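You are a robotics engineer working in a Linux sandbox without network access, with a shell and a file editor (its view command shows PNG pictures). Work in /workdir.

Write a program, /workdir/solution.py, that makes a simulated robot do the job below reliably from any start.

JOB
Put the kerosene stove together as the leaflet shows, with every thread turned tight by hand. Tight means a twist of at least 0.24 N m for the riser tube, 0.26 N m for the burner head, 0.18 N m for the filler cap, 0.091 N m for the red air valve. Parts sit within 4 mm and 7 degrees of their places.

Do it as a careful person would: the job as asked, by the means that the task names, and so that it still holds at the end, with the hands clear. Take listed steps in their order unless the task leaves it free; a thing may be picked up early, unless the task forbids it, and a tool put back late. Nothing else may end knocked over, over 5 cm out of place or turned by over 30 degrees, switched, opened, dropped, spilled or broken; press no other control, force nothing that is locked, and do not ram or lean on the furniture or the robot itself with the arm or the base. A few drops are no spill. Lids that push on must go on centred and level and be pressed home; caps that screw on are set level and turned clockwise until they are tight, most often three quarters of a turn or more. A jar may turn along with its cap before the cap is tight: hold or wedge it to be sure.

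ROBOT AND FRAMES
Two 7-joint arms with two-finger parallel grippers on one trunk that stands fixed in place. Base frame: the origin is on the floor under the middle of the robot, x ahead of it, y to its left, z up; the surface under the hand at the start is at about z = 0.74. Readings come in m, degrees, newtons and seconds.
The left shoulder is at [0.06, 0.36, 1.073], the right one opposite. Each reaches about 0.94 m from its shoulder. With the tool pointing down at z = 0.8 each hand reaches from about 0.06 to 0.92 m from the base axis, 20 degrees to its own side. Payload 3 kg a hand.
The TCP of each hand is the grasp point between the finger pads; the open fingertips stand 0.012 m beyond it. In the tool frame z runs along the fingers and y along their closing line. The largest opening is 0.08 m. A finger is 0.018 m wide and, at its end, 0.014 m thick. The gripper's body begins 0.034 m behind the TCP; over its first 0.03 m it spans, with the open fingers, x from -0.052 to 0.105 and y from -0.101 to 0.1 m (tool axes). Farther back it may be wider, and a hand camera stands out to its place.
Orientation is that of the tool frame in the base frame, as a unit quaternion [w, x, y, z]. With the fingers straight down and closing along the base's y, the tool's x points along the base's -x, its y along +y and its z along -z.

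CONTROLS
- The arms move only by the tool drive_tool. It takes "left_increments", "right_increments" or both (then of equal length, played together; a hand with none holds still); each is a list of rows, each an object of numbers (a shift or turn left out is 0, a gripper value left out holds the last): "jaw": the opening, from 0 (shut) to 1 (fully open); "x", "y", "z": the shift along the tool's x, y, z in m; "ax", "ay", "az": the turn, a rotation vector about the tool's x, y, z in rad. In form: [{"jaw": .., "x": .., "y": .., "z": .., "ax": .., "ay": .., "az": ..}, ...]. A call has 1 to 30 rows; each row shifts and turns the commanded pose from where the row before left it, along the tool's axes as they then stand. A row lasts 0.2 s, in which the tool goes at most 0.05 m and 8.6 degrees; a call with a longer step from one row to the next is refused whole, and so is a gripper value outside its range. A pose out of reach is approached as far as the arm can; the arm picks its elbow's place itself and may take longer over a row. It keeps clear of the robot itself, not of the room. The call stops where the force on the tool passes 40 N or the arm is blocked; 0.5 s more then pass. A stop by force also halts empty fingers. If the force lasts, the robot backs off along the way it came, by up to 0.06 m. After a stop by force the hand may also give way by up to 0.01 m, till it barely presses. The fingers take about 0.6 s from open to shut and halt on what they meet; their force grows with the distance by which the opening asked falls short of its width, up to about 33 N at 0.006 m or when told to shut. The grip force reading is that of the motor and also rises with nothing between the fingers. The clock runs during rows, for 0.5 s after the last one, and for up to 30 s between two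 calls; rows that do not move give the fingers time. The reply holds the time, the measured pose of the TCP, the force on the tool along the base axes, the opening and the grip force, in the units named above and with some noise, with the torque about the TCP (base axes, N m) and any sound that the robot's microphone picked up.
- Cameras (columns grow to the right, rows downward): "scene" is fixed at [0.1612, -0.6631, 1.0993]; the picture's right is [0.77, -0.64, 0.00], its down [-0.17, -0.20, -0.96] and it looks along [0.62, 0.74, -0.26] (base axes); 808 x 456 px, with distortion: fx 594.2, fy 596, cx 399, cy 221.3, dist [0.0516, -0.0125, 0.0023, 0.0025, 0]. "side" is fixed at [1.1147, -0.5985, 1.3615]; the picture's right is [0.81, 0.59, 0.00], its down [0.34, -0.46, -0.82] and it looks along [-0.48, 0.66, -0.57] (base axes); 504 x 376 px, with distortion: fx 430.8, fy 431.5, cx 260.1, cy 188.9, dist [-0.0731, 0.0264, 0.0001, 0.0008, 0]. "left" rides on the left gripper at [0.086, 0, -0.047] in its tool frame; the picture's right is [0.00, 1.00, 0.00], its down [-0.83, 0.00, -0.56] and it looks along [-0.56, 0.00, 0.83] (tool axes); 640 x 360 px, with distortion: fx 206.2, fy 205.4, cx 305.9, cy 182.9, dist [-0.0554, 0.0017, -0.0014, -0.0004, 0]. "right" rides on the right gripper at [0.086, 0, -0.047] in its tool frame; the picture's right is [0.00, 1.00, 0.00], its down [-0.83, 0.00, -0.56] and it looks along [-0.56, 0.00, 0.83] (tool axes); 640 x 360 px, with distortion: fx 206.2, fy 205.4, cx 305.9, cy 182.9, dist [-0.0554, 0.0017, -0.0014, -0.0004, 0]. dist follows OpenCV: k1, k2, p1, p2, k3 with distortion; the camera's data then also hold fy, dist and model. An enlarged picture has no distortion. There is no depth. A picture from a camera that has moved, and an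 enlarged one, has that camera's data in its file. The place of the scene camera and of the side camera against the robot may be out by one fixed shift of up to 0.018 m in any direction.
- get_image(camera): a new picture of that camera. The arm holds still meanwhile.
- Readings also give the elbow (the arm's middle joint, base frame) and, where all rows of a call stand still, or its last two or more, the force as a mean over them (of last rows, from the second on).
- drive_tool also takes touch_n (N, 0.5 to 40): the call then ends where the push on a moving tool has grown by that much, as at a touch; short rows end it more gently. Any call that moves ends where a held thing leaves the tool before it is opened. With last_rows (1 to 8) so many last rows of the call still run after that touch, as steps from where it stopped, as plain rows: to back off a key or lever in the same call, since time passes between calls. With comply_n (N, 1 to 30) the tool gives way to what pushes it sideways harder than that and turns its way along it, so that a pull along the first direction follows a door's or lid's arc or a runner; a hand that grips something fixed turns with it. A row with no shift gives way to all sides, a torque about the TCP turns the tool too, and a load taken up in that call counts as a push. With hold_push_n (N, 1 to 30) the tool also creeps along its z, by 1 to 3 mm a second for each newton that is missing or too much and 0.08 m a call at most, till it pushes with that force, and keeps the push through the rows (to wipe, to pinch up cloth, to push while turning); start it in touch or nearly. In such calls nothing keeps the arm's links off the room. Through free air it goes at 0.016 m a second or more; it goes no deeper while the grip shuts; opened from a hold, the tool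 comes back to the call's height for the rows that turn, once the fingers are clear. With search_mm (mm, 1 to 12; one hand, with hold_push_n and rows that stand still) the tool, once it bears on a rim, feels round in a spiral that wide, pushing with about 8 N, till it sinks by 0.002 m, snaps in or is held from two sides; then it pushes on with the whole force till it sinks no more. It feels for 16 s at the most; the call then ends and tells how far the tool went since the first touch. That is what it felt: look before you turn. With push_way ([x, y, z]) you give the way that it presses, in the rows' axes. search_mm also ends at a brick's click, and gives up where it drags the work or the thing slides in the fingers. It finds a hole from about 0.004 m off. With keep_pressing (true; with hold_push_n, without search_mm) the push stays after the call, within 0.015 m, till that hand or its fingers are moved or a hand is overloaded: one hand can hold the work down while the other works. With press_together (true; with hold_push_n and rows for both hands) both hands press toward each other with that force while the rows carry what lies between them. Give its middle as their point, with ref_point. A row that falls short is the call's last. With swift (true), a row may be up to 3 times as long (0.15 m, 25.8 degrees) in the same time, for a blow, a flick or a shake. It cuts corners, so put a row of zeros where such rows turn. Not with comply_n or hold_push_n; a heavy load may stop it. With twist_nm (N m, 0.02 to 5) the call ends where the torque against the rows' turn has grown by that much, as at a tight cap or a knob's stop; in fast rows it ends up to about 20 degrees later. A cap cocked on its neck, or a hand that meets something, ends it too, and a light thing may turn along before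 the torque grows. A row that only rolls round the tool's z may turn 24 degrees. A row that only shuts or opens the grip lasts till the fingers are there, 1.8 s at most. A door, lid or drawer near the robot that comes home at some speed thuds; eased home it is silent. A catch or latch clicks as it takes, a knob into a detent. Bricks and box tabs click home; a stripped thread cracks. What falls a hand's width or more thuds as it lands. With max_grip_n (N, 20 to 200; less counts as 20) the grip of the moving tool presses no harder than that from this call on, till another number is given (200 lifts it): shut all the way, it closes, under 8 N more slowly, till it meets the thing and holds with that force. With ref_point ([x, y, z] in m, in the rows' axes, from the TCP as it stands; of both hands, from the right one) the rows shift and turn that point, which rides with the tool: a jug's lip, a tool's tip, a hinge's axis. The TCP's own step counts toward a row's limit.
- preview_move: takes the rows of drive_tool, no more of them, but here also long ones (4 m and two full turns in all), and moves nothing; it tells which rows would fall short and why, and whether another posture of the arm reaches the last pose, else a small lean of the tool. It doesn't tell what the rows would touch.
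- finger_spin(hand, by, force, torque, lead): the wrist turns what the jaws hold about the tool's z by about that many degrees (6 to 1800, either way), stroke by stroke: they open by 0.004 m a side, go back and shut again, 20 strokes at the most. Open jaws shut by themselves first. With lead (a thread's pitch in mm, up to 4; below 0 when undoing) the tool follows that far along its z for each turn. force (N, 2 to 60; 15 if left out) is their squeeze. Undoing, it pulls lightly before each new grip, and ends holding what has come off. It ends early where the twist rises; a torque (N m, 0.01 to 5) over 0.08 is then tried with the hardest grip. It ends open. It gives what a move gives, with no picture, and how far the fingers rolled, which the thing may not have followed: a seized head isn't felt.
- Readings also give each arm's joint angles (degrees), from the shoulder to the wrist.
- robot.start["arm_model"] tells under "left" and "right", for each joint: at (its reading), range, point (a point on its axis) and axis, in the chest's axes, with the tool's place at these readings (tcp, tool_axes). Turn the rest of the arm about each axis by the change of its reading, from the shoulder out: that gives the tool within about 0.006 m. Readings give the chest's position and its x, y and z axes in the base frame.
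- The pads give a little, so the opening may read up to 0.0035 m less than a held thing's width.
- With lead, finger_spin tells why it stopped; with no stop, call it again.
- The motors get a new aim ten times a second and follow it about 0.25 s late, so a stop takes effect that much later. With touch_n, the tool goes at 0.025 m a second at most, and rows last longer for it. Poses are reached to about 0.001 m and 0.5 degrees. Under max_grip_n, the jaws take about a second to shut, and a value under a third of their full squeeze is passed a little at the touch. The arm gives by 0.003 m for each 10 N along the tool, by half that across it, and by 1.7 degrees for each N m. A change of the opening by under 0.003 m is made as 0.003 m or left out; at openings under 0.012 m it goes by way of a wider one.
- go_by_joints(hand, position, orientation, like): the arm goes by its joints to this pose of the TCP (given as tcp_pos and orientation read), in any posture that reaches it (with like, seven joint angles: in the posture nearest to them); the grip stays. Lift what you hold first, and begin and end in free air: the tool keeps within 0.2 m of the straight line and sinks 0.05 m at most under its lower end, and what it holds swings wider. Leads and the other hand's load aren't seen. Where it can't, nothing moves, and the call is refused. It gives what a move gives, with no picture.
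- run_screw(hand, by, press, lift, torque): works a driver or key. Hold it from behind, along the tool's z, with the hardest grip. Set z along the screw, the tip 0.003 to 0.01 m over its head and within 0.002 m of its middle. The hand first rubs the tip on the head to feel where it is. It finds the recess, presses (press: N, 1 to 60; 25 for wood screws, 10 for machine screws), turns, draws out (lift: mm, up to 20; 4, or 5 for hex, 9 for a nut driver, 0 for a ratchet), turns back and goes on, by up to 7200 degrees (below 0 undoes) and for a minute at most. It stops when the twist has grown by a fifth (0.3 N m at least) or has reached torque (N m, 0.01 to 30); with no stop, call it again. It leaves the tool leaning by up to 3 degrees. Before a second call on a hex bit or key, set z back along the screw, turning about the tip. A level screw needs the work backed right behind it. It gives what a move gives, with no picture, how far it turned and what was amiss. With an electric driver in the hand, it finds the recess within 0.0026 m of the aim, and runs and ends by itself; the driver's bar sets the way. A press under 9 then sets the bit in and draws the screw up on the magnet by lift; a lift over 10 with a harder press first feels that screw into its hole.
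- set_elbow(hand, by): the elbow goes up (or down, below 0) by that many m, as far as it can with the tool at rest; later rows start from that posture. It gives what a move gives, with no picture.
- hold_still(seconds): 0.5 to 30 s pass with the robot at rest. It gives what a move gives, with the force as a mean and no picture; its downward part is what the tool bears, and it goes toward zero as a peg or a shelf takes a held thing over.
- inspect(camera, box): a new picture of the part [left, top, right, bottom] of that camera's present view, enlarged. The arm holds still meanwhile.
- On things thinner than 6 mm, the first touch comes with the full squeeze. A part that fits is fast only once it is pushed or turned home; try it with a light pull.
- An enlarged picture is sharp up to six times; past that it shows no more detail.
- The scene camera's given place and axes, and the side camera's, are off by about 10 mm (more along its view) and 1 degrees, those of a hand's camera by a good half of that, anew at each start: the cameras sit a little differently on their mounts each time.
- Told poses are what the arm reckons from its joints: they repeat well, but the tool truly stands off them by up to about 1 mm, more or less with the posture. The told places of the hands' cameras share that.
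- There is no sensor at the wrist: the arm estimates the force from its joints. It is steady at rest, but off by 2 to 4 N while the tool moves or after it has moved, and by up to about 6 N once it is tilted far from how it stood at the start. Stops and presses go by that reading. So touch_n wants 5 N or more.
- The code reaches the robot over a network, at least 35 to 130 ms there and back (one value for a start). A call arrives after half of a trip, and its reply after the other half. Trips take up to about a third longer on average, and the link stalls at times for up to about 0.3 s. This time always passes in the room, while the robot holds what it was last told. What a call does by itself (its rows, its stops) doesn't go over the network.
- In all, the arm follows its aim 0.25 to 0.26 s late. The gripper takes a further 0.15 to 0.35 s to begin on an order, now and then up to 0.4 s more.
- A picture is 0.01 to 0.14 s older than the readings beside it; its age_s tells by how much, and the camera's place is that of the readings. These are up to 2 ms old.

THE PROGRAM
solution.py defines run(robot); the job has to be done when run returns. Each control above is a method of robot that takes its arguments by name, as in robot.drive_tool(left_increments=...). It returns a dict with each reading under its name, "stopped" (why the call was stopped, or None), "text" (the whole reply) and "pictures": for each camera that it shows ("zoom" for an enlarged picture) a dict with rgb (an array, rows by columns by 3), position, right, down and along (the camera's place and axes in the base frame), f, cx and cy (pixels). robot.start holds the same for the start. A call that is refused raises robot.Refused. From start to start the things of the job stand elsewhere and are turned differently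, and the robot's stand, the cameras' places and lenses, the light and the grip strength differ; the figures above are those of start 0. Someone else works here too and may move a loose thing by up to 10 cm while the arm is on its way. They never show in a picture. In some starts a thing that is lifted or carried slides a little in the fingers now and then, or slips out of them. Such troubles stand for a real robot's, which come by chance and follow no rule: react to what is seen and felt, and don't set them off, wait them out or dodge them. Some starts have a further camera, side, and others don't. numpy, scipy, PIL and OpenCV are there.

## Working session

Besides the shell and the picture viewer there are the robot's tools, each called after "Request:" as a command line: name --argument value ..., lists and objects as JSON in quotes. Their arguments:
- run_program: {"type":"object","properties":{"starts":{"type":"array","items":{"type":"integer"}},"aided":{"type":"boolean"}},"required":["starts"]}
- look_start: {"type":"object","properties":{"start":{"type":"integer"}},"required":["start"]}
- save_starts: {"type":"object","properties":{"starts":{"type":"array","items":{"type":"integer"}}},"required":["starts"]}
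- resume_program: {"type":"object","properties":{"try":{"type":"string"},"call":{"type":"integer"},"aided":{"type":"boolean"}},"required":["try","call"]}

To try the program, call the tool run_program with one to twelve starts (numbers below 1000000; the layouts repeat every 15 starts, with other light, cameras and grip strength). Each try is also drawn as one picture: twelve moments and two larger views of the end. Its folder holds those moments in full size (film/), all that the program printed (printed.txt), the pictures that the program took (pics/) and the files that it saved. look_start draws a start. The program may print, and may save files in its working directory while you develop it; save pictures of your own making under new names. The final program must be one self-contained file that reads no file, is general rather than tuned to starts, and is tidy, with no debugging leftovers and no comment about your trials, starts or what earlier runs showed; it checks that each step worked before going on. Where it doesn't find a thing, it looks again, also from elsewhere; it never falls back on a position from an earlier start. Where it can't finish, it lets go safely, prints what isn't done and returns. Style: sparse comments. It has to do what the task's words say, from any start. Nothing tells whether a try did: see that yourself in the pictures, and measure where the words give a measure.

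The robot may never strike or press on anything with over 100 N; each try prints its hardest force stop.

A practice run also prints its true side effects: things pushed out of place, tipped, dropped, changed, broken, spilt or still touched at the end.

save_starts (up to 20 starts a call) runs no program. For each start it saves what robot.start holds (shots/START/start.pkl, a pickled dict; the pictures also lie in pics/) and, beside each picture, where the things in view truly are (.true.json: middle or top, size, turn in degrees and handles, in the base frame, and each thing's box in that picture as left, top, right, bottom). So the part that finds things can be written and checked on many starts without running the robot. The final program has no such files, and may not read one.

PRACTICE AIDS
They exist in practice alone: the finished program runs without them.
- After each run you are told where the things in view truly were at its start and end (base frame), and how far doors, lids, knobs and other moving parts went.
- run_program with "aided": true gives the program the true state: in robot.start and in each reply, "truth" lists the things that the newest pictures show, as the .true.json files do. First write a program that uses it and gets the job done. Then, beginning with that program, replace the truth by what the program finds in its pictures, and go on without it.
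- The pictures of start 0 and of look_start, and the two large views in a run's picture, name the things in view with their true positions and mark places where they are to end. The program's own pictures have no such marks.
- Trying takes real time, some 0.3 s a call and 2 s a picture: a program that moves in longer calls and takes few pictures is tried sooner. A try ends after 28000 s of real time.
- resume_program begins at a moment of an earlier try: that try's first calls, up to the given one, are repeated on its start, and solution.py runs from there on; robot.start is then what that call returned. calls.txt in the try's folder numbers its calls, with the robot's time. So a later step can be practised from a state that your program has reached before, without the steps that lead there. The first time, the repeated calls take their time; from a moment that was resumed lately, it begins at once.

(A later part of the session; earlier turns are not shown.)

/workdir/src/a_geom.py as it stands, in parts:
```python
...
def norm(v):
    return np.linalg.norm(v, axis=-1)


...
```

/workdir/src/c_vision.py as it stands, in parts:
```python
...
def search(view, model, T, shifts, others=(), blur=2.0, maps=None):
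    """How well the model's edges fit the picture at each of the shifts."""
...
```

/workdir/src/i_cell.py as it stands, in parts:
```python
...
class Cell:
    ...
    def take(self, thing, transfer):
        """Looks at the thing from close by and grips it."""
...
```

```bash
cd /workdir && for r in runs/028_* runs/029_*; do echo "== $r"; awk '/take air valve/{p=1} /CHECKPOINT tighten air|CHECKPOINT carry_out plunger/{p=0} p' $r/log.txt | grep -E "take|in hand|inserted|searched|MISHAP|slipped" | cut -c1-130; done | head -130
```

```text
== runs/028_start51
#242 377s/589 take air valve left 1.9 pitch -80 [0. 10.15 14.06] lean 11 80 goal [713.66 15.16 854. ] 0 
#265 413s/635 in hand air valve 0.39 0.4 [-0.28 0.16 -0.02] [-0.2 -0.3 -1.16] [v30]
#272 427s/657 inserted -0.0 [-0.17 -0.42 -0.04] [-0.6 0.5 0. ] 
== runs/028_start55
#231 361s/527 take air valve left 1.85 pitch -80 [0. 10.15 14.06] lean 11 80 goal [728.97 127.67 856.6 ] 0 
#251 389s/561 in hand air valve 0.4 0.41 [-0.63 -0.06 -0.08] [0.03 -0.62 0.18] [v27]
#260 406s/585 inserted -1.2 [0.07 0.37 -1.24] [-0.4 -3. 0.8] 
== runs/028_start57
#321 516s/788 take air valve left 4.48 pitch -100 [0. 10.15 12.94] lean 10 10 goal [776.08 368.2 745.78] 90 
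#345 554s/832 in hand air valve 0.44 0.44 [-0.88 -0.01 -0.05] [-0.01 -0.4 0.07] [v36]
#352 568s/849 take air valve left 2.1 pitch -80 [0. 10.15 14.06] lean 11 80 goal [684.88 -214.1 857.05] 0 
#374 595s/886 in hand air valve 0.41 0.43 [-0.91 0.1 -0.06] [-0.08 -0.2 -0.46] [v39]
#383 611s/908 inserted -1.2 [0.66 -0.07 -1.21] [-1.4 -2.1 1.1] 
== runs/028_start61
#269 428s/635 take air valve left 1.86 pitch -90 [0. 10.2 13.5] lean 0 90 goal [621.79 -41.78 856.19] 0 
#293 461s/678 in hand air valve 0.46 0.46 [-0.47 -0.21 -0.08] [-0. -0.51 0.81] [v32]
#302 478s/704 inserted -0.9 [0.68 -0.44 -0.9 ] [1.8 -1. 0.3] 
== runs/028_start63
#238 377s/551 take air valve left 2.89 pitch 90 [0. 10.2 13.5] lean 1 90 goal [730.73 195.76 855.82] 1 
#257 405s/592 in hand air valve 0.42 0.46 [-0.71 -0.01 0.02] [0. -0.25 0.25] [v26]
#264 419s/613 inserted 1.0 [-0.41 -0.04 1.02] [-3.4 4.6 1.4] 
== runs/028_start64
#86 126s/217 take air valve left 3.75 pitch -90 [0. 10.2 13.5] lean 0 0 goal [742.15 285. 745.78] 90 
#107 164s/257 in hand air valve 0.36 0.39 [-0.01 0.2 0.07] [-0. 1.08 -1. ] [v5]
#114 178s/290 take air valve left 3.73 pitch -90 [0. 10.2 13.5] lean 1 0 goal [780. 352.85 745.78] 90 
#137 228s/338 in hand air valve 0.31 0.37 [1.33 -0.01 -1.43] [-0. 1.45 -0.02] [v8]
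#144 242s/354 take tank left 0.71 pitch 0 [0. 0. 94.] lean 0 0 goal [701.19 208.82 740. ] 0 
#165 276s/410 MISHAP there is no place to put the burner head 
#172 303s/433 take tank left 0.71 pitch 0 [0. 0. 94.] lean 0 0 goal [701.64 222.42 740. ] 0 
#191 335s/465 take burner head left 3.95 pitch -50 [2.45 0. 49.56] lean 50 50 goal [645. 15. 740.] 0 
#199 348s/476 MISHAP the arm was stopped: stopped in row 3 (left hand): the arm was blocked; the commanded pose is now the measure
#207 358s/492 take burner head left 2.89 pitch 40 [-2.06 0. 49.95] lean 40 40 goal [705. 0. 740.] 0 
#227 391s/522 in hand burner head 0.49 0.49 [-0.02 -0.06 -0.73] [-0.06 -0. 0.05] [v18]
#234 400s/539 take outer flame cap left 1.73 pitch 0 [0. 0. 32.1] lean 0 0 goal [705. 510. 740.] 0 
#256 439s/580 in hand outer flame cap 0.74 0.74 [0.32 0.03 -0.55] [-0.14 0.06 -0. ] [v21]
#263 449s/603 take strainer left 0.57 pitch 0 [0. 0. 23.7] lean 0 0 goal [686.51 273.69 826.45] 0 
#279 479s/633 in hand strainer 0.57 0.57 [0.97 0.09 -0.65] [-0.37 0.36 0. ] [v24]
#288 492s/653 inserted 2.5 [0.43 0.29 2.52] [-0.4 1.3 -1. ] 
#293 497s/659 take filler cap left 0.69 pitch -10 [0.56 0. 17.15] lean 10 10 goal [686.94 273.97 834.35] 0 
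#310 520s/688 in hand filler cap 0.55 0.55 [0.59 -0.06 -0.79] [0.03 0.27 0. ] [v28]
#319 533s/711 inserted 0.4 [-0.62 0.41 0.4 ] [-3.2 2.6 -1.8] 
#430 713s/999 take air valve left 4.93 pitch -110 [0. 11.61 12.41] lean 19 20 goal [750. 592.85 745.78] 90 
#452 746s/1037 in hand air valve 0.45 0.46 [-0.58 0.06 -0.11] [0.01 -0.53 -0.01] [v47]
#459 759s/1052 take air valve left 1.84 pitch -90 [0. 10.2 13.5] lean 1 90 goal [685.96 273.18 856.23] 0 
#481 788s/1087 in hand air valve 0.37 0.44 [0.67 -0.09 -1.15] [0.01 1.28 0.55] [v50]
#490 805s/1111 inserted 0.9 [0.18 0.3 0.9 ] [-0.4 -0.2 0.6] 
== runs/028_start67
#415 638s/915 take air valve left 1.96 pitch -90 [0. 10.2 13.5] lean 0 90 goal [733.67 138.19 855.84] 0 
#434 669s/956 in hand air valve 0.42 0.43 [0.05 0.21 -0.05] [0. -0.17 -0.64] [v44]
#443 684s/979 inserted -0.8 [0.08 -0.13 -0.77] [-1.4 -5.6 0. ] 
== runs/028_start68
#337 513s/723 take air valve left 1.88 pitch -90 [0. 8.2 13.5] lean 0 90 goal [730.28 43.99 856.29] 0 
#358 540s/762 in hand air valve 0.44 0.45 [-0.36 0.29 -0.02] [0. 0.05 -1.28] [v36]
#364 553s/783 inserted -0.8 [-0.18 -0.15 -0.77] [1.9 -3.2 -2.7] 
== runs/029_start60
#236 368s/740 take air valve left 1.85 pitch -90 [0. 8.2 13.5] lean 2 90 goal [617.73 9.01 855.8 ] 0 
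#259 403s/790 in hand air valve 0.41 0.45 [-0.62 -0.18 0.09] [0. 0.88 0.88] [v26]
#268 419s/815 inserted -0.6 [0.1 -0.09 -0.57] [-0.5 -0.3 -1.1] 
== runs/029_start61
#301 489s/874 take air valve left 1.87 pitch -90 [0. 10.2 13.5] lean 0 90 goal [622.07 -42.64 856.16] 0 
#326 523s/920 in hand air valve 0.46 0.46 [-1.01 -0.09 -0.16] [0. -1.01 0.31] [v34]
#335 540s/946 inserted -1.2 [0.14 0.25 -1.23] [1.8 -2.2 0.7] 
== runs/029_start62
#205 321s/648 take air valve left 1.95 pitch -90 [0. 10.2 13.5] lean 0 90 goal [681.83 96.21 856.64] 1 
#222 344s/670 MISHAP the grip on the air valve failed 
#222 344s/670 take air valve left 1.87 pitch -80 [0. 10.15 14.06] lean 11 80 goal [681.83 96.21 856.64] 1 
#229 348s/677 MISHAP something on the table has moved 
#229 348s/678 take air valve left 3.02 pitch 80 [0. 10.15 14.06] lean 11 80 goal [681.83 96.21 856.64] 1 
#252 381s/720 in hand air valve 0.35 0.35 [-0.6 -0.11 -0.1 ] [-0.13 0.72 0.7 ] [v26]
#260 395s/742 inserted 6.4 [0.31 0.13 6.4 ] [-3.9 0.9 0.8] 
#261 405s/764 searched 1.2 [-5.41 -1.5 1.2 ] [-7.8 3.5 2.3] 
#262 406s/767 slipped air valve 11.2 
#262 406s/767 MISHAP the air valve has turned in the fingers 
#268 413s/788 in hand air valve 0.31 0.33 [-0.96 -0.63 -0.74] [-0.02 5.25 -0.48] [v28]
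#275 428s/809 MISHAP the air valve is not where it should be 
#284 436s/825 take air valve left 0.83 pitch 0 [0. 0. 14.2] lean 1 0 goal [683.84 97.51 854.87] 0 
#307 467s/863 in hand air valve 0.35 0.46 [-1.86 -0.08 2.91] [0.45 -0.13 0. ] [v31]
#309 467s/873 MISHAP the tank has moved 
#311 478s/878 MISHAP the arm was stopped: stopped (left hand): the force on the tool passed its limit at 119 N (the readings are f
#313 480s/881 MISHAP the arm was stopped: stopped (left hand): the force on the tool passed its limit at 49 N (the readings are fr
#315 482s/885 MISHAP the arm was stopped: stopped (left hand): the force on the tool passed its limit at 49 N (the readings are fr
#317 484s/889 MISHAP the arm was stopped: stopped (left hand): the force on the tool passed its limit at 55 N (the readings are fr
#319 486s/893 MISHAP the arm was stopped: stopped (left hand): the force on the tool passed its limit at 49 N (the readings are fr
#321 487s/898 MISHAP the arm was stopped: stopped (left hand): the force on the tool passed its limit at 48 N (the readings are fr
#323 489s/901 MISHAP the arm was stopped: stopped (left hand): the force on the tool passed its limit at 54 N (the readings are fr
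== runs/029_start63
#242 383s/752 take air valve left 2.89 pitch 90 [0. 10.2 13.5] lean 1 90 goal [728.7 194.65 855.9 ] 1 
#261 411s/795 in hand air valve 0.46 0.47 [-0.33 -0.15 -0.01] [-0. -0.13 -0.22] [v28]
#270 427s/821 inserted 0.5 [-0.15 0.01 0.5 ] [-6.1 3.5 2.2] 
== runs/029_start65
#314 492s/873 take air valve left 2.0 pitch -90 [0. 8.2 13.5] lean 0 90 goal [612.73 -62.84 855.86] 0 
#334 518s/911 in hand air valve 0.42 0.43 [-0.34 -0.21 0.07] [0. 0.67 0.61] [v34]
#339 529s/929 inserted -0.2 [0.01 -0.06 -0.22] [-1.4 -1.9 4.7] 
== runs/029_start66
#285 452s/843 take air valve left 1.75 pitch -90 [0. 8.2 13.5] lean 0 90 goal [685.79 12.08 856.17] 0 
#306 485s/889 in hand air valve 0.44 0.45 [-1.92 0.04 -0.09] [0. -0.83 0.28] [v31]
#315 501s/914 inserted -0.9 [0.22 0.18 -0.91] [-1.5 -1.8 -0.7] 
== runs/029_start69
#297 458s/829 take air valve left 2.0 pitch -90 [0. 10.2 13.5] lean 0 90 goal [707.05 157.7 856.71] 0 
#319 487s/868 in hand air valve 0.39 0.42 [-1.23 -0.11 -0.25] [0.01 -1.68 0.4 ] [v33]
#327 502s/891 inserted -1.7 [0.12 -0.49 -1.68] [-2.1 -5.6 0.8] 
== runs/029_start70
#254 388s/755 take air valve left 1.87 pitch -80 [0. 10.15 14.06] lean 10 80 goal [727.23 126.17 856.35] 0 
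#274 417s/797 in hand air valve 0.4 0.41 [-0.76 -0.04 -0.03] [0.01 -0.32 0.02] [v29]
#283 433s/821 inserted -1.1 [-0.37 0.25 -1.08] [0.4 1.1 -1. ] 
== runs/029_start71
#208 321s/659 take air valve left 1.93 pitch -90 [0. 10.2 13.5] lean 1 90 goal [688.64 -3.43 856.29] 0 
#231 357s/709 in hand air valve 0.42 0.46 [-0.43 -0.15 -0.2 ] [0. -1.39 0.78] [v24]
#236 369s/728 inserted -1.2 [0.18 -0.41 -1.18] [-1.6 -1.5 2.8] 
== runs/029_start72
#387 609s/1049 take air valve left 4.45 pitch -100 [0. 10.15 12.94] lean 10 10 goal [776.08 368.2 745.78] 90 
#412 648s/1092 in hand air valve 0.44 0.47 [-0.7 -0. -0.09] [-0.04 -0.11 0.24] [v41]
#419 661s/1110 take air valve left 2.06 pitch -80 [0. 10.15 14.06] lean 11 80 goal [687.49 -204.26 856.45] 0 
#440 689s/1150 in hand air valve 0.43 0.46 [0.36 0.23 0.15] [-0.18 1.51 -0.99] [v44]
#449 705s/1173 inserted 1.5 [0.43 0.59 1.49] [3.8 -4. 4.6] 
#450 707s/1176 slipped air valve 0.0 
#450 707s/1176 MISHAP the air valve slipped out of the fingers 
#462 721s/1192 MISHAP the air valve cannot be reached 
#471 731s/1204 MISHAP the air valve cannot be reached 
#480 741s/1215 MISHAP the air valve cannot be reached 
#489 752s/1227 MISHAP the air valve cannot be reached 
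#498 764s/1239 MISHAP the air valve cannot be reached 
== runs/029_start73
#259 408s/736 take air valve right 1.96 pitch -80 [0. 10.15 14.06] lean 10 80 goal [668.85 -7.56 856.69] 0 
#283 442s/783 in hand air valve 0.44 0.45 [-0.71 -0.14 -0.1 ] [0.17 -0.92 0.94] [v31]
#288 454s/802 inserted -0.8 [0.08 0.21 -0.84] [3. -2.5 1.7] 
== runs/029_start74
#212 332s/661 take air valve left 3.0 pitch -70 [0. 11.61 8.59] lean 20 70 goal [793.83 134.12 856.47] 0 
#227 353s/681 MISHAP the grip on the air valve failed 
```

```bash
cd /workdir && for r in runs/02[2-9]_*; do grep -H -B1 -A4 "slipped .* 0\.[0-9]*$" $r/log.txt 2>/dev/null | grep -E "slipped [a-z]|blob .*\(|take" | sed -E 's/runs\/([0-9]+_start[0-9]+)\/log.txt./\1 /' | cut -c1-140; done | head -70; sed -n 200,235p runs/029_start74/calls.txt | cut -c1-230
```

```text
200 317.7 s drive_tool
201 319.0 s drive_tool
202 320.1 s drive_tool
203 321.1 s drive_tool
204 323.1 s drive_tool
205 324.4 s drive_tool
206 327.4 s drive_tool
207 328.6 s drive_tool
208 328.7 s inspect
209 328.7 s get_image
210 329.8 s inspect
211 330.8 s drive_tool
212 332.2 s drive_tool
213 334.1 s go_by_joints
214 335.8 s go_by_joints
215 337.0 s go_by_joints
216 338.0 s drive_tool
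217 339.2 s drive_tool
218 339.2 s get_image
219 339.3 s inspect
220 341.4 s drive_tool
221 343.5 s drive_tool
222 346.9 s drive_tool
223 347.8 s drive_tool
224 349.0 s drive_tool
225 350.4 s drive_tool
226 351.3 s drive_tool
227 352.9 s drive_tool
228 353.9 s go_by_joints
229 355.5 s go_by_joints
230 356.3 s go_by_joints
231 357.1 s drive_tool
232 358.2 s drive_tool
233 358.3 s get_image
234 358.5 s inspect
235 360.4 s inspect
```

```bash
cd /workdir && grep -H "slipped out" runs/02[2-9]_*/log.txt | sed -E 's/runs\/([0-9]+_start[0-9]+)\/log.txt./\1 /' | cut -c1-110; for r in runs/028_* runs/029_*; do awk -v r=$r '/take /{t=$0} /slipped out/{print r; print "   " substr(t,1,120); print "   " $0; n=1} n&&/blob.*\(/{print "   " substr($0,1,140); n=0}' $r/log.txt; done | head -80; cat tools/sub.py; ls runs/029_start71 runs/029_start71/pics | head -30
```

```text
022_start37 #1126 1714s/2595 MISHAP the pan ring slipped out of the fingers 
022_start42 #356 528s/829 MISHAP the air valve slipped out of the fingers 
022_start46 #265 428s/675 MISHAP the air valve slipped out of the fingers 
023_start46 #262 415s/474 MISHAP the air valve slipped out of the fingers 
025_start49 #415 671s/1053 MISHAP the riser tube slipped out of the fingers 
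025_start49 #437 707s/1090 MISHAP the riser tube slipped out of the fingers 
025_start49 #1265 1991s/3693 MISHAP the pan ring slipped out of the fingers 
028_start51 #958 1484s/2439 MISHAP the pan ring slipped out of the fingers 
028_start51 #980 1512s/2477 MISHAP the pan ring slipped out of the fingers 
028_start61 #457 720s/1052 MISHAP the riser tube slipped out of the fingers 
028_start61 #504 800s/1157 MISHAP the riser tube slipped out of the fingers 
028_start61 #524 828s/1189 MISHAP the riser tube slipped out of the fingers 
028_start61 #546 864s/1232 MISHAP the riser tube slipped out of the fingers 
029_start60 #518 798s/1381 MISHAP the riser tube slipped out of the fingers 
029_start61 #105 171s/374 MISHAP the spirit cup slipped out of the fingers 
029_start61 #968 1530s/2527 MISHAP the pan ring slipped out of the fingers 
029_start66 #983 1510s/2501 MISHAP the pan ring slipped out of the fingers 
029_start71 #931 1393s/2286 MISHAP the leg 1 slipped out of the fingers 
029_start72 #181 292s/566 MISHAP the inner flame cap slipped out of the fingers 
029_start72 #450 707s/1176 MISHAP the air valve slipped out of the fingers 
029_start74 #269 410s/766 MISHAP the air valve slipped out of the fingers 
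runs/028_start51
   #937 1454s/2409 take pan ring left 1.18 pitch 0 [69.1 -0. 16.3] lean 1 0 goal [666.14 3.62 940.9 ] 0 
   #958 1484s/2439 MISHAP the pan ring slipped out of the fingers 
   #965 1490s/2446 blob [739.7 287.17] 2098 ('pan ring', 1.84, ([750.27, 286.43, 746.17]), 1) 
runs/028_start51
   #965 1490s/2446 take pan ring left 1.17 pitch 0 [69.1 -0. 16.3] lean 1 0 goal [666.14 3.62 940.9 ] 0 
   #980 1512s/2477 MISHAP the pan ring slipped out of the fingers 
runs/028_start61
   #438 692s/1026 take riser tube right 2.0 pitch 50 [-7.45 0. 21.26] lean 40 50 goal [670.42 -18.53 833.32] 0 
   #457 720s/1052 MISHAP the riser tube slipped out of the fingers 
   #464 728s/1061 blob [734.15 -106.62] 242 ('riser tube', 1.54, ([736.98, -107.93, 751.46]), 90) 
runs/028_start61
   #487 769s/1130 take riser tube right 3.72 pitch 80 [-6.15 0. 19.76] lean 10 10 goal [624.67 -169.9 752.9 ] 90 
   #504 800s/1157 MISHAP the riser tube slipped out of the fingers 
   #511 807s/1165 blob [736.26 -102.76] 255 ('riser tube', 1.62, ([739.45, -105.02, 751.27]), 90) 
runs/028_start61
   #511 807s/1168 take riser tube right 3.82 pitch 70 [-6.01 0. 20.29] lean 20 20 goal [624.67 -169.9 752.9 ] 90 
   #524 828s/1189 MISHAP the riser tube slipped out of the fingers 
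   #531 835s/1197 blob [801.48 -84.5 ] 222 ('riser tube', 1.67, ([802.14, -88. , 752.1 ]), 90) 
runs/028_start61
   #531 835s/1200 take riser tube right 3.72 pitch 90 [-3.2 0. 17.7] lean 0 0 goal [647.84 -139.7 752.9 ] 90 
   #546 864s/1232 MISHAP the riser tube slipped out of the fingers 
runs/029_start60
   #502 779s/1363 take riser tube left 1.55 pitch 50 [-5.45 0. 19.76] lean 40 50 goal [657.72 41.75 833.8 ] 0 
   #518 798s/1381 MISHAP the riser tube slipped out of the fingers 
   #531 815s/1397 blob [637.42 -183.11] 326 ('riser tube', 1.57, ([633.69, -180.39, 751.41]), 92) 
runs/029_start61
   #86 128s/333 take spirit cup right 2.94 pitch -10 [0.56 0. 18.65] lean 10 10 goal [690. -495. 740.] 0 
   #105 171s/374 MISHAP the spirit cup slipped out of the fingers 
   #113 182s/387 blob [822.29 -60.89] 488 ('spirit cup', 1.82, ([824.31, -58.94, 743.01]), 1) 
runs/029_start61
   #951 1503s/2505 take pan ring left 0.89 pitch 0 [34.55 59.84 14.8 ] lean 0 0 goal [670.18 -18.96 940.35] 0 
   #968 1530s/2527 MISHAP the pan ring slipped out of the fingers 
   #975 1538s/2534 blob [776.13 304.87] 1746 ('pan ring', 1.91, ([785.9 , 305.32, 746.84]), 0) 
runs/029_start66
   #960 1477s/2455 take pan ring left 0.88 pitch 0 [69.1 -0. 14.8] lean 0 0 goal [653.64 -29.33 941.49] 0 
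   #983 1510s/2501 MISHAP the pan ring slipped out of the fingers 
runs/029_start71
   #917 1373s/2263 take leg 1 right 0.28 pitch 0 [0. 0. 140.7] lean 0 0 goal [751.44 -128.37 786.23] 0 
   #931 1393s/2286 MISHAP the leg 1 slipped out of the fingers 
   #947 1410s/2305 blob [871.07 -329.15] 42 ('leg 1', 1.53, ([833.24, -342.92, 825.25]), 3) 
runs/029_start72
   #163 263s/538 take inner flame cap right 2.79 pitch 30 [-1.6 0. 19.87] lean 30 30 goal [615. 135. 740.] 0 
   #181 292s/566 MISHAP the inner flame cap slipped out of the fingers 
   #188 301s/576 blob [851.31 -52.04] 69 ('inner flame cap', 1.72, ([851.21, -50.72, 746.67]), 0) 
runs/029_start72
   #419 661s/1110 take air valve left 2.06 pitch -80 [0. 10.15 14.06] lean 11 80 goal [687.49 -204.26 856.45] 0 
   #450 707s/1176 MISHAP the air valve slipped out of the fingers 
   #462 721s/1192 blob [936.55 -71.85] 69 ('air valve', 1.71, ([941.49, -71.83, 745.56]), 90) 
runs/029_start74
   #235 358s/693 take air valve left 2.39 pitch -80 [0. 10.15 14.06] lean 11 80 goal [793.83 134.12 856.47] 0 
   #269 410s/766 MISHAP the air valve slipped out of the fingers 
   #282 425s/787 blob [850.33 211.76] 4265 ('tank', 1.79, ([830.48, 219.76, 803.17]), 4) 
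def sub(f,a,b):
    f='/workdir/src/'+f; s=open(f).read(); assert s.count(a)==1,(f,s.count(a),a); open(f,'w').write(s.replace(a,b))
runs/029_start71:
calls.txt
ck
film
film.png
log.txt
pics
printed.txt
solution.py
v

runs/029_start71/pics:
000_left.json
000_left.png
000_right.json
000_right.png
000_scene.json
000_scene.png
000_side.json
000_side.png
003_zoom.json
003_zoom.png
006_zoom.json
006_zoom.png
007_zoom.json
007_zoom.png
011_zoom.json
011_zoom.png
015_zoom.json
015_zoom.png
```

```bash
cd /workdir && python3 - <<'E'
import re,glob,numpy as np
for f in sorted(glob.glob('runs/02[2-9]_*/log.txt')):
    out=[];n=0;take=None
    for l in open(f):
        m=re.search(r' take (.*?) (left|right) [\d.]+ pitch (-?\d+) \[(.*?)\] lean (\d+) (\d+)',l)
        if m: take=m
        m=re.search(r'in hand (.*?) ([\d.]+) ([\d.]+) \[(.*?)\] \[(.*?)\]',l)
        if m:
            d=np.array(m[4].split(),float); w=np.array(m[5].split(),float); n+=1
            if np.linalg.norm(d)>2.8 and 'leg' not in m[1] and 'ring' not in m[1] or np.linalg.norm(w)>3 or abs(d[2])>2.5: out.append(f'{m[1]} p{take[3] if take else ""} d{d.round(1)} w{w.round(0)} q{m[3]}')
        if 'slipped' in l and 'MISHAP' not in l: out.append('** '+l.split(' ',2)[2].strip()+f' p{take[3]} G[{take[4]}]' if take else l)
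    if out: print(f.split('/')[1],n); [print('    ',o) for o in out]
E
```

```text
022_start33 19
     leg 2 p60 d[-5.2 -0.3 -3.3] w[ 0.  2. -0.] q0.72
     leg 2 p60 d[-3.8  0.8 12.9] w[-0. -7.  0.] q0.53
023_start46 1
     ** slipped air valve 0.0 p60 G[0. 11.37 10.6 ]
024_start45 6
     ** slipped air valve 2.7 p0 G[0. 0. 15.7]
     air valve p0 d[ 0.5 -0.2  4.4] w[-0.  5. -0.] q0.43
     air valve p0 d[-2.   0.1  2.8] w[ 0. -0.  0.] q0.54
025_start49 16
     ** slipped riser tube 0.0 p-70 G[6.01 0. 26.29]
     ** slipped riser tube 0.0 p-60 G[5.77 0. 31.3 ]
     ** slipped pan ring 0.0 p0 G[-34.55 59.84 14.8 ]
     pan ring p0 d[-0.7  0.3  2.3] w[-2. -3.  0.] q0.68
025_start53 17
     strainer p30 d[-1.7  0.1  2.3] w[ 0.  4. -0.] q0.53
     leg 1 p0 d[-7.8  0.3 -2.4] w[-0. -4. -0.] q0.45
025_start54 15
     riser tube p-70 d[ 0.4 -0.2  1.4] w[0. 3. 0.] q0.77
025_start55 5
     air valve p-80 d[ 3.2  0.2 -2.1] w[0. 2. 0.] q0.41
025_start58 14
     riser tube p-70 d[1.5 0.  0.4] w[-0.  3. -0.] q0.8
     wind guard p0 d[ 2.  -0.2 -5.9] w[ 0. -0. -0.] q0.65
     leg 3 p0 d[-6.3 -0.1 -1.6] w[ 0. -4. -0.] q0.6
028_start51 14
     ** slipped pan ring 0.0 p0 G[69.1 -0. 16.3]
     ** slipped pan ring 0.0 p0 G[69.1 -0. 16.3]
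028_start61 6
     ** slipped riser tube 0.0 p50 G[-7.45 0. 21.26]
     ** slipped riser tube 0.0 p80 G[-6.15 0. 19.76]
     ** slipped riser tube 0.0 p70 G[-6.01 0. 20.29]
     ** slipped riser tube 0.0 p90 G[-3.2 0. 17.7]
028_start64 20
     leg 3 p-10 d[-1.3  0.1 -3.1] w[ 0. -1. -0.] q0.57
029_start60 15
     ** slipped riser tube 0.0 p50 G[-5.45 0. 19.76]
     outer flame cap p-30 d[ 3.2 -0.1  1.4] w[0. 1. 0.] q0.42
029_start61 16
     ** slipped spirit cup 0.0 p-10 G[0.56 0. 18.65]
     ** slipped pan ring 0.0 p0 G[34.55 59.84 14.8 ]
029_start62 5
     ** slipped air valve 11.2 p80 G[0. 10.15 14.06]
     air valve p80 d[-1.  -0.6 -0.7] w[-0.  5. -0.] q0.33
     air valve p0 d[-1.9 -0.1  2.9] w[ 0. -0.  0.] q0.46
029_start66 16
     ** slipped pan ring 0.0 p0 G[69.1 -0. 14.8]
029_start69 15
     riser tube p-70 d[ 0.6 -0.3  1.8] w[0. 5. 1.] q0.67
029_start71 13
     ** slipped leg 1 0.0 p0 G[0. 0. 140.7]
029_start72 7
     burner head p-50 d[-3.7 -0.4  2.8] w[ 0. -1.  0.] q0.82
     ** slipped inner flame cap 0.0 p30 G[-1.6 0. 19.87]
     ** slipped air valve 0.0 p-80 G[0. 10.15 14.06]
029_start73 15
     riser tube p-70 d[0.9 0.1 1.6] w[-0.  5. -0.] q0.69
029_start74 3
     ** slipped air valve 10.9 p-80 G[0. 10.15 14.06]
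     ** slipped air valve 0.0 p-80 G[0. 10.15 14.06]
```

```bash
cd /workdir && for r in runs/022_* runs/025_* runs/028_* runs/029_*; do echo "$(basename $r) slips=$(grep -c 'slipped out' $r/log.txt) grip=$(grep gripped $r/log.txt | awk '{print $6}' | sort -n | awk '{a[NR]=$1} END{print a[int((NR+1)/2)]}') ring: $(awk '/take pan ring/{p=1; printf "z%s ", $12} p&&/at grasp|gripped|in hand/{ $1="";$2=""; printf "%s |", substr($0,1,48)}' $r/log.txt | cut -c1-200)"; done
```

```text
022_start33 slips=0 grip=26.0 ring: z14.8   at grasp [-0.64 0.37 0.18] [-0.6 -0.6 1.3] |  gripped 18.5 18.8 25.9 [-0.9 0.1 1.5] |  in hand pan ring 0.67 0.67 [0.75 0.14 1.51] [- |  at grasp [-0.48 1.05 -0.4 ] [-0.5 -0.2 -0.7] |  gripped
022_start36 slips=0 grip=31.9 ring: 
022_start37 slips=1 grip=32.0 ring: z14.8]   at grasp [0.19 0.57 0.37] [0.3 -1. 2.9] |  gripped 18.6 18.8 31.2 [-2. -0.2 2.5] |z14.8   at grasp [-0.69 -0.21 0.1 ] [-0.7 0.5 3. ] |  gripped 18.3 18.8 32.1 [-0.2 0.9 1. ] |  in hand pan ri
022_start42 slips=1 grip=33.1 ring: 
022_start45 slips=0 grip=31.9 ring: z13.3]   at grasp [-0.67 -0.37 0.35] [0.7 0.3 -0.1] |  gripped 18.4 18.8 31.9 [1. 0.1 0.9] |  in hand pan ring 0.61 0.61 [1.03 0.08 0.72] [- |  at grasp [0.23 -0.5 -1.18] [-1.3 1.6 -0.5] |  gripped 59
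022_start46 slips=1 grip=30.2 ring: 
025_start49 slips=3 grip=35.1 ring: z14.8   at grasp [0.42 -0.28 0.43] [0.8 0.9 1.1] |  gripped 18.4 18.8 35.1 [1. 1.5 0.8] |z16.3]   at grasp [1.07 -1.19 3.46] [-0.3 1.3 0.5] |z14.8]   at grasp [1.2 -0.21 1.59] [1.3 0.6 1.1] |  gripped
025_start51 slips=0 grip=37.1 ring: 
025_start53 slips=0 grip=26.1 ring: z14.8   at grasp [0.3 0.46 -0.26] [-1.2 -1.4 2.3] |  gripped 18.6 18.8 25.8 [-1.2 -0.9 0.8] |  in hand pan ring 0.66 0.66 [0.87 0.21 1.68] [- |  at grasp [-0.33 -0.34 0.46] [0.6 -0.5 1.9] |  gripped 6
025_start54 slips=0 grip=39.0 ring: z14.8]   at grasp [-0.51 -0.06 -0.55] [-0.7 0.3 -0.5] |  gripped 18.2 18.8 38.5 [-0.4 -0.3 -1.5] |  in hand pan ring 0.63 0.63 [0.67 0.11 -0.19] [ |  at grasp [0.26 -0.47 0.34] [-0.3 2.3 1.7] |  gripp
025_start55 slips=0 grip=29.9 ring: 
025_start56 slips=0 grip=31.1 ring: z14.8   at grasp [-0.12 0.29 -0.05] [0.8 0.5 0.4] |  gripped 18.4 18.8 31.1 [0.3 0.8 0.4] |  in hand pan ring 0.66 0.66 [0.65 -0.08 0.62] [ |  at grasp [0.51 0.03 -0.32] [1. 0.1 0.6] |  gripped 60.0 6
025_start57 slips=0 grip=28.1 ring: 
025_start58 slips=0 grip=29.9 ring: z14.8]   at grasp [0.18 0.51 0.41] [-1. 0.4 1.7] |  gripped 18.4 18.8 29.8 [0.5 0.2 0.5] |  in hand pan ring 0.65 0.65 [0.25 -0.04 0.61] [ |  at grasp [0. -0.16 0.02] [-2.1 2.6 0.1] |  gripped 59.8 60
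028_start51 slips=2 grip=37.1 ring: z16.3]   at grasp [-0.33 0.18 -0.67] [1.6 -1.7 -0.1] |  gripped 18.4 18.8 36.6 [0.6 -1.5 1.5] |z16.3]   at grasp [-0.25 -0.76 0.17] [1.4 -2. -0.4] |  gripped 18.4 18.8 36.8 [2.1 -1.3 1.5] |
028_start55 slips=0 grip=30.1 ring: z14.8   at grasp [-0.39 -0.36 0.16] [-0.5 0.6 0.5] |  gripped 18.5 18.8 30.1 [0.1 0.7 0.4] |  in hand pan ring 0.65 0.65 [0.6 0.13 1.37] [-1 |
028_start57 slips=0 grip=28.0 ring: z14.8]   at grasp [0.66 -0.43 0.05] [-0.5 -1.3 1.6] |  gripped 18.5 18.8 27.9 [0.5 -0.3 1.8] |  in hand pan ring 0.67 0.67 [0.67 0.04 0.59] [- |
028_start61 slips=4 grip=42.0 ring: 
028_start63 slips=0 grip=44.0 ring: 
028_start64 slips=0 grip=40.0 ring: z14.8]   at grasp [0.1 -0.1 0.15] [0.6 2.1 0.8] |  gripped 18.2 18.8 39.6 [0.8 2. 0.8] |  in hand pan ring 0.65 0.65 [0.6 0.13 0.71] [-0 |
028_start67 slips=0 grip=28.9 ring: z14.8   at grasp [-0.22 0.22 -0.07] [-1.2 -0.6 1.9] |  gripped 18.5 18.8 28.9 [-1.1 -1.8 2. ] |  in hand pan ring 0.62 0.62 [0.49 0.1 1.25] [-1 |
028_start68 slips=0 grip=30.0 ring: z14.8]   at grasp [0.04 0.46 0.44] [-0.6 -0.7 0.2] |  gripped 18.6 18.8 30.2 [0. -1.2 -0.8] |  in hand pan ring 0.67 0.67 [0.52 -0.27 0.64] [ |
029_start60 slips=1 grip=32.0 ring: z16.3]   at grasp [0.37 -0.13 -0.34] [-2.2 1.2 -0.4] |  gripped 18.4 18.8 32.1 [-1.4 1.6 -0.8] |  in hand pan ring 0.44 0.44 [0.18 0.16 2.46] [- |
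029_start61 slips=2 grip=42.1 ring: z14.8   at grasp [0.01 -0.49 0.04] [1.2 -0.1 1.9] |  gripped 18.5 18.8 41.6 [1.3 0.2 1.9] |z14.8   at grasp [-0.31 0.16 -1.11] [1.4 0.7 3.1] |  gripped 18.5 18.8 41.5 [0.6 1. 2.5] |  in hand pan ring 
029_start62 slips=0 grip=29.0 ring: 
029_start63 slips=0 grip=43.9 ring: z14.8   at grasp [-0.28 -0.1 0.49] [0. 2.2 0.5] |  gripped 18.4 18.8 43.5 [-0.3 2.4 1.5] |  in hand pan ring 0.69 0.69 [0.89 0.1 0.71] [-0 |
029_start65 slips=0 grip=27.0 ring: z14.8   at grasp [-0.41 -0.55 -1.08] [0.1 -2.4 -0.3] |  gripped 18.5 18.8 26.8 [-2.2 -2.2 0.4] |  in hand pan ring 0.56 0.56 [1.03 0.11 2.31] [- |
029_start66 slips=1 grip=29.0 ring: z14.8]   at grasp [-0.41 0.05 -0.16] [0. -0.1 0.9] |  gripped 18.5 18.8 29.0 [0.5 -0.1 0.8] |  in hand pan ring 0.14 0.15 [1.17 0.45 -0.38] [ |
029_start69 slips=0 grip=27.0 ring: z14.8]   at grasp [-0.62 -0.36 -0.99] [-0.9 -0.9 0.4] |  gripped 18.4 18.8 27.0 [-2.3 -3.4 1.2] |  in hand pan ring 0.57 0.57 [0.21 0.2 1.05] [-1 |
029_start70 slips=0 grip=39.0 ring: z14.8   at grasp [-0.6 -0.24 0.2 ] [0. 0.8 1.4] |  gripped 18.4 18.8 38.4 [0. 1.5 2.1] |  in hand pan ring 0.66 0.66 [0.81 0.07 0.74] [- |
029_start71 slips=1 grip=35.0 ring: 
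029_start72 slips=2 grip=28.2 ring: 
029_start73 slips=0 grip=31.9 ring: z14.8   at grasp [-0.41 -0.66 -0.68] [0.9 0.9 2.3] |  gripped 18.6 18.8 32.3 [1.1 0.5 1.1] |  in hand pan ring 0.56 0.56 [0.5 0.01 2.31] [-1 |
029_start74 slips=1 grip=30.0 ring: 
```

```bash
cd /workdir && for x in "028_start51 950 982" "029_start61 960 969" "029_start66 968 984" "028_start61 448 458" "028_start61 497 505" "029_start71 924 932"; do set -- $x; echo "== $1"; sed -n "$2,$3p" runs/$1/calls.txt | tr '\n' ';' | sed 's/ s / /g; s/drive_tool/d/g; s/go_by_joints/GO/g'; echo; done; grep -n "pan ring" runs/029_start66/log.txt | tail -8 | cut -c1-170
```

```text
== 028_start51
950 1472.4 d;951 1473.6 d;952 1475.8 d;953 1477.0 d;954 1478.2 d;955 1479.4 d;956 1481.0 d;957 1482.2 GO;958 1483.7 d;959 1485.2 GO;960 1486.2 GO;961 1487.0 GO;962 1488.4 d;963 1489.6 d;964 1489.7 get_image;965 1490.0 inspect;966 1492.0 GO;967 1493.5 GO;968 1495.1 d;969 1496.3 d;970 1496.4 get_image;971 1496.5 inspect;972 1498.0 d;973 1499.2 d;974 1501.5 d;975 1502.8 d;976 1504.0 d;977 1505.8 d;978 1507.2 GO;979 1510.4 GO;980 1511.8 d;981 1513.1 GO;982 1516.4 GO;
== 029_start61
960 1520.2 d;961 1520.3 get_image;962 1520.5 inspect;963 1522.3 d;964 1523.6 d;965 1525.9 d;966 1527.2 d;967 1528.9 d;968 1530.4 d;969 1532.1 GO;
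== 029_start66
968 1490.7 d;969 1491.9 d;970 1492.0 get_image;971 1492.1 inspect;972 1493.6 d;973 1495.8 d;974 1497.0 d;975 1498.6 d;976 1500.0 GO;977 1501.8 GO;978 1503.9 GO;979 1504.8 GO;980 1506.0 d;981 1506.1 inspect;982 1508.3 GO;983 1509.8 d;984 1511.2 GO;
== 028_start61
448 705.7 d;449 706.9 d;450 708.2 d;451 710.2 d;452 711.5 d;453 713.1 d;454 715.1 GO;455 716.9 GO;456 719.0 GO;457 720.4 d;458 722.0 GO;
== 028_start61
497 791.0 d;498 791.2 get_image;499 791.3 inspect;500 793.0 d;501 795.2 d;502 796.5 d;503 798.1 d;504 799.6 d;505 801.3 GO;
== 029_start71
924 1383.0 d;925 1385.0 d;926 1386.1 d;927 1387.3 d;928 1388.9 d;929 1389.9 GO;930 1391.8 GO;931 1393.2 d;932 1394.4 GO;
343:#983 1510s/2501 MISHAP the pan ring slipped out of the fingers 
367:#1080 1621s/2622 MISHAP the pan ring is not to be seen 
372:#1090 1629s/2636 fitted pan ring 0.1 0.19 [0.35 -0.29 -4.27] 0.1 [v124]
396:#1186 1737s/2729 MISHAP the pan ring is not to be seen 
400:#1195 1745s/2739 fitted pan ring 0.12 0.05 [0.12 0.26 9.27] 0.7 [v126]
424:#1290 1851s/2839 MISHAP the pan ring is not to be seen 
428:#1299 1859s/2850 fitted pan ring 0.1 0.17 [0.3 -0.14 -4.15] 0.4 [v128]
451:#1393 1969s/2950 MISHAP the pan ring is not to be seen 
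```

```bash
cd /workdir && sed -n '/#931 /,$p' runs/029_start71/log.txt | head -12 | cut -c1-140; ls runs/029_start71/pics | grep png | awk -F_ '$1>=930 && $1<1000' | tr '\n' ' '; echo; sed -n '/#983 /,$p' runs/029_start66/log.txt | head -12 | cut -c1-140;  ls runs/029_start66/pics | grep png | awk -F_ '$1>=980 && $1<1040' | tr '\n' ' '; cat tools/montage.py
```

```text
#931 1393s/2286 slipped leg 1 0.0 
#931 1393s/2286 MISHAP the leg 1 slipped out of the fingers 
#945 1410s/2300 slot leg 1 0.19 
#946 1410s/2303 blob [1142.63 -166.53] 580 None 
#947 1410s/2305 blob [871.07 -329.15] 42 ('leg 1', 1.53, ([833.24, -342.92, 825.25]), 3) 
#947 1410s/2305 take leg 1 right 1.15 pitch 10 [-0.56 0. 140.65] lean 7 10 goal [751.44 -128.37 786.23] 0 
#953 1419s/2310 measure leg 1 0.67 0.84 [0.26 0.05 1.61] [830.02 -345.96 745.99] [v116]
#957 1425s/2314 at grasp [-0.64 -0.09 0.32] [-1. 1.6 1.8] 
#960 1428s/2317 gripped 8.8 9.2 35.1 [-0.9 1.1 0.8] 
#967 1438s/2332 in hand leg 1 0.41 0.41 [2.08 -0.25 -1.86] [0.06 -0.05 -0.01] [v117]
#969 1438s/2337 tank 0.35 [0.07 -0.73 -0.68] [-0.89 -0.31 0.33] [710.48 -50.76 738.38] [v118]
#974 1447s/2346 above [-0.51 0.56 -0.43] [-0.5 1. 0.5] 
943_zoom.png 950_right.png 951_zoom.png 965_zoom.png 966_zoom.png 967_right.png 979_zoom.png 984_right.png 985_zoom.png 999_right.png 
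#983 1510s/2501 slipped pan ring 0.0 
#983 1510s/2501 MISHAP the pan ring slipped out of the fingers 
#990 1517s/2510 blob [708.57 37.36] 783 None 
#995 1523s/2516 blob [692.6 48.42] 932 None 
#1000 1530s/2522 blob [1161.4 110.95] 1103 None 
#1001 1530s/2524 blob [704.86 43.66] 420 None 
#1002 1530s/2526 blob [591.16 53.04] 25 None 
#1008 1538s/2532 blob [674.01 59.21] 942 None 
#1009 1538s/2533 blob [1027.26 -343.95] 162 None 
#1014 1546s/2540 blob [698.06 44.86] 851 None 
#1026 1560s/2553 blob [686.06 51.96] 1583 None 
#1039 1580s/2570 blob [657.93 106.56] 169 None 
1004_zoom.png 1005_zoom.png 1006_zoom.png 1007_right.png 1020_zoom.png 1030_left.png 1031_zoom.png 985_zoom.png 991_right.png 992_zoom.png import sys,cv2,numpy as np
def mont(paths,cols,scale=1.0,out='view/m.png',labels=None):
    ims=[cv2.imread(p) if isinstance(p,str) else p for p in paths]
    ims=[cv2.resize(i,None,fx=scale,fy=scale,interpolation=cv2.INTER_AREA if scale<1 else cv2.INTER_CUBIC) for i in ims]
    h=max(i.shape[0] for i in ims);w=max(i.shape[1] for i in ims)
    rows=(len(ims)+cols-1)//cols
    M=np.zeros((rows*h,cols*w,3),np.uint8)
    for k,i in enumerate(ims):
        r,c=divmod(k,cols);M[r*h:r*h+i.shape[0],c*w:c*w+i.shape[1]]=i
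        t=labels[k] if labels else (paths[k][-28:] if isinstance(paths[k],str) else str(k))
        cv2.putText(M,t,(c*w+3,r*h+14),0,0.45,(0,255,255),1)
    cv2.imwrite(out,M)
if __name__=='__main__':
    mont(sys.argv[4:],int(sys.argv[2]),float(sys.argv[3]),sys.argv[1])
```

```bash
cd /workdir && A=runs/029_start66/pics; B=runs/029_start71/pics; python3 tools/montage.py view/m.png 2 0.9 $A/985_zoom.png $A/991_right.png $A/992_zoom.png $A/1030_left.png $B/950_right.png $B/967_right.png && echo ok
```

```text
ok
```

View /workdir/view/m.png

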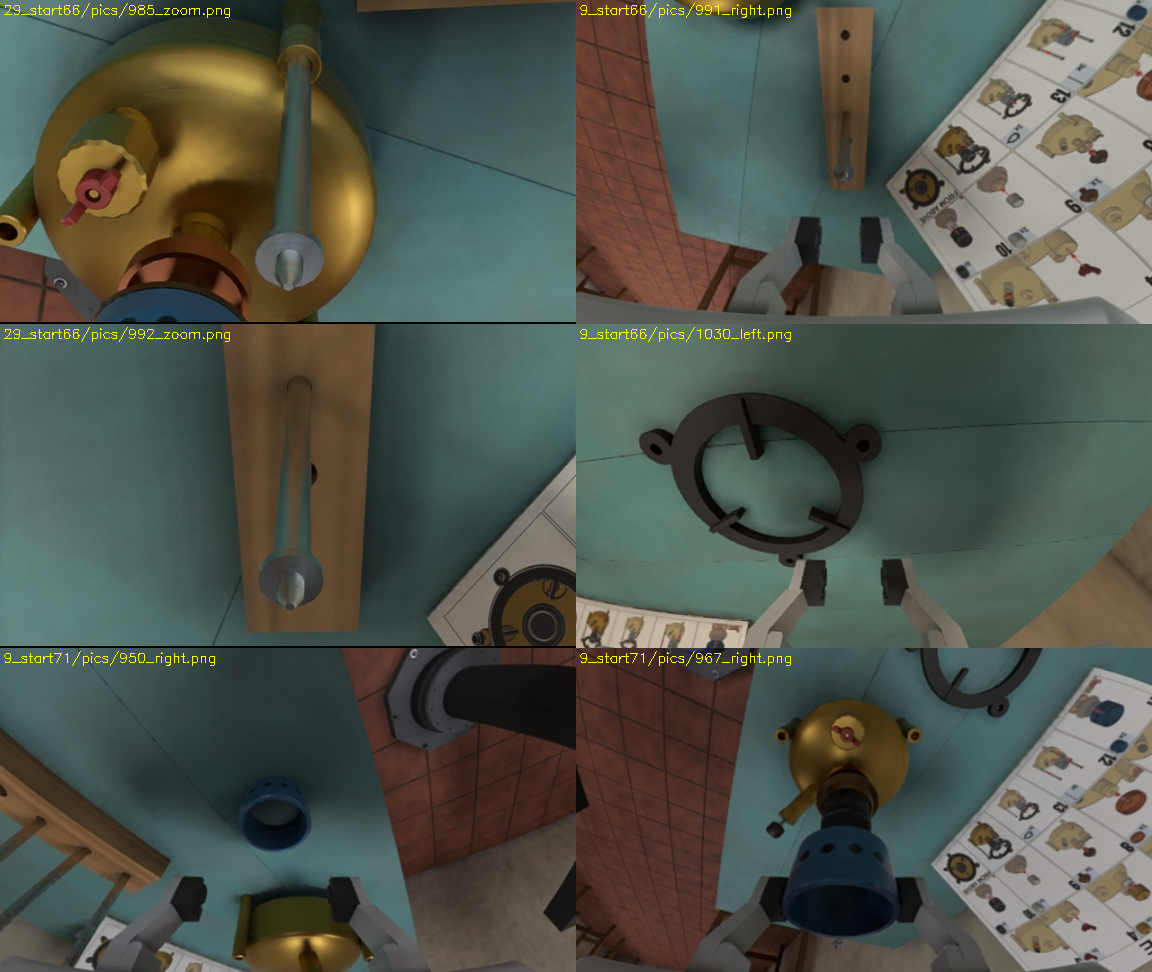

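```bash
cd /workdir && for r in 029_start66 029_start71; do ls runs/$r/pics | grep png | sort -n | awk -F_ '$1>=1000 && $1<1250' | tr '\n' ' '; echo; done; head -c 700 runs/029_start66/pics/1031_zoom.json; wc -l runs/029_start66/calls.txt; grep -c . runs/029_start66/log.txt; sed -n '985,1005p' runs/029_start66/calls.txt | tr '\n' ';'
```

```text
1004_zoom.png 1005_zoom.png 1006_zoom.png 1007_right.png 1020_zoom.png 1030_left.png 1031_zoom.png 1041_zoom.png 1049_left.png 1050_zoom.png 1054_left.png 1055_zoom.png 1059_left.png 1060_zoom.png 1061_zoom.png 1062_zoom.png 1067_left.png 1068_zoom.png 1069_zoom.png 1074_left.png 1075_zoom.png 1080_left.png 1086_left.png 1087_zoom.png 1099_right.png 1100_zoom.png 1101_zoom.png 1102_zoom.png 1106_right.png 1110_right.png 1111_zoom.png 1116_right.png 1117_zoom.png 1121_right.png 1122_zoom.png 1123_zoom.png 1124_zoom.png 1129_right.png 1130_zoom.png 1137_right.png 1138_zoom.png 1139_zoom.png 1140_zoom.png 1141_zoom.png 1142_zoom.png 1147_zoom.png 1148_right.png 1149_zoom.png 1150_zoom.png 1151_zoom.png 1152_zoom.png 1157_right.png 1158_zoom.png 1159_zoom.png 1164_right.png 1168_right.png 1169_zoom.png 1174_right.png 1175_zoom.png 1179_right.png 1180_zoom.png 1181_zoom.png 1182_zoom.png 1183_zoom.png 1188_right.png 1189_zoom.png 1195_right.png 1196_zoom.png 1197_zoom.png 1198_zoom.png 1199_zoom.png 1200_zoom.png 1211_left.png 1212_zoom.png 1216_left.png 1217_zoom.png 1222_left.png 1223_zoom.png 1224_zoom.png 1225_zoom.png 1230_left.png 1231_zoom.png 1232_zoom.png 1236_left.png 1237_zoom.png 1242_left.png 1248_left.png 1249_zoom.png 
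1003_right.png 1008_right.png 1009_zoom.png 1010_zoom.png 1015_right.png 1016_zoom.png 1029_zoom.png 1030_zoom.png 1031_zoom.png 1032_right.png 1045_zoom.png 1050_right.png 1051_zoom.png 1064_zoom.png 1065_zoom.png 1066_zoom.png 1067_right.png 1079_zoom.png 1085_right.png 1086_zoom.png 1093_right.png 1094_zoom.png 1097_right.png 1101_right.png 1106_right.png 1107_zoom.png 1113_right.png 1114_zoom.png 1117_right.png 1122_right.png 1127_right.png 1128_zoom.png 1134_right.png 1135_zoom.png 1139_right.png 1143_right.png 1148_right.png 1149_zoom.png 1155_right.png 1156_zoom.png 1160_right.png 1164_right.png 1169_right.png 1170_zoom.png 1176_right.png 1177_zoom.png 1181_right.png 1185_right.png 
{"position": [0.6584, 0.3589, 0.8718], "right": [0.0701, 0.9975, 0.001], "down": [0.8263, -0.0586, 0.5602], "along": [0.5589, -0.0384, -0.8284], "f": 282.5, "cx": 492.1, "cy": 193.1, "age_s": 0.022}1398 runs/029_start66/calls.txt
453
985 1513.9 s go_by_joints;986 1514.7 s go_by_joints;987 1516.1 s drive_tool;988 1517.3 s drive_tool;989 1517.4 s get_image;990 1517.6 s inspect;991 1520.9 s go_by_joints;992 1521.7 s go_by_joints;993 1523.0 s drive_tool;994 1523.0 s get_image;995 1523.3 s inspect;996 1527.5 s go_by_joints;997 1528.4 s go_by_joints;998 1529.6 s drive_tool;999 1529.7 s get_image;1000 1529.9 s inspect;1001 1530.2 s inspect;1002 1532.2 s inspect;1003 1533.4 s go_by_joints;1004 1535.8 s go_by_joints;1005 1536.7 s go_by_joints;
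```

```bash
cd /workdir && A=runs/029_start66/pics; B=runs/029_start71/pics; python3 tools/montage.py view/m.png 3 0.75 $A/1041_zoom.png $A/1049_left.png $A/1050_zoom.png $A/1054_left.png $A/1074_left.png $A/1075_zoom.png $B/1003_right.png $B/1008_right.png $B/1032_right.png && echo ok
```

```text
ok
```

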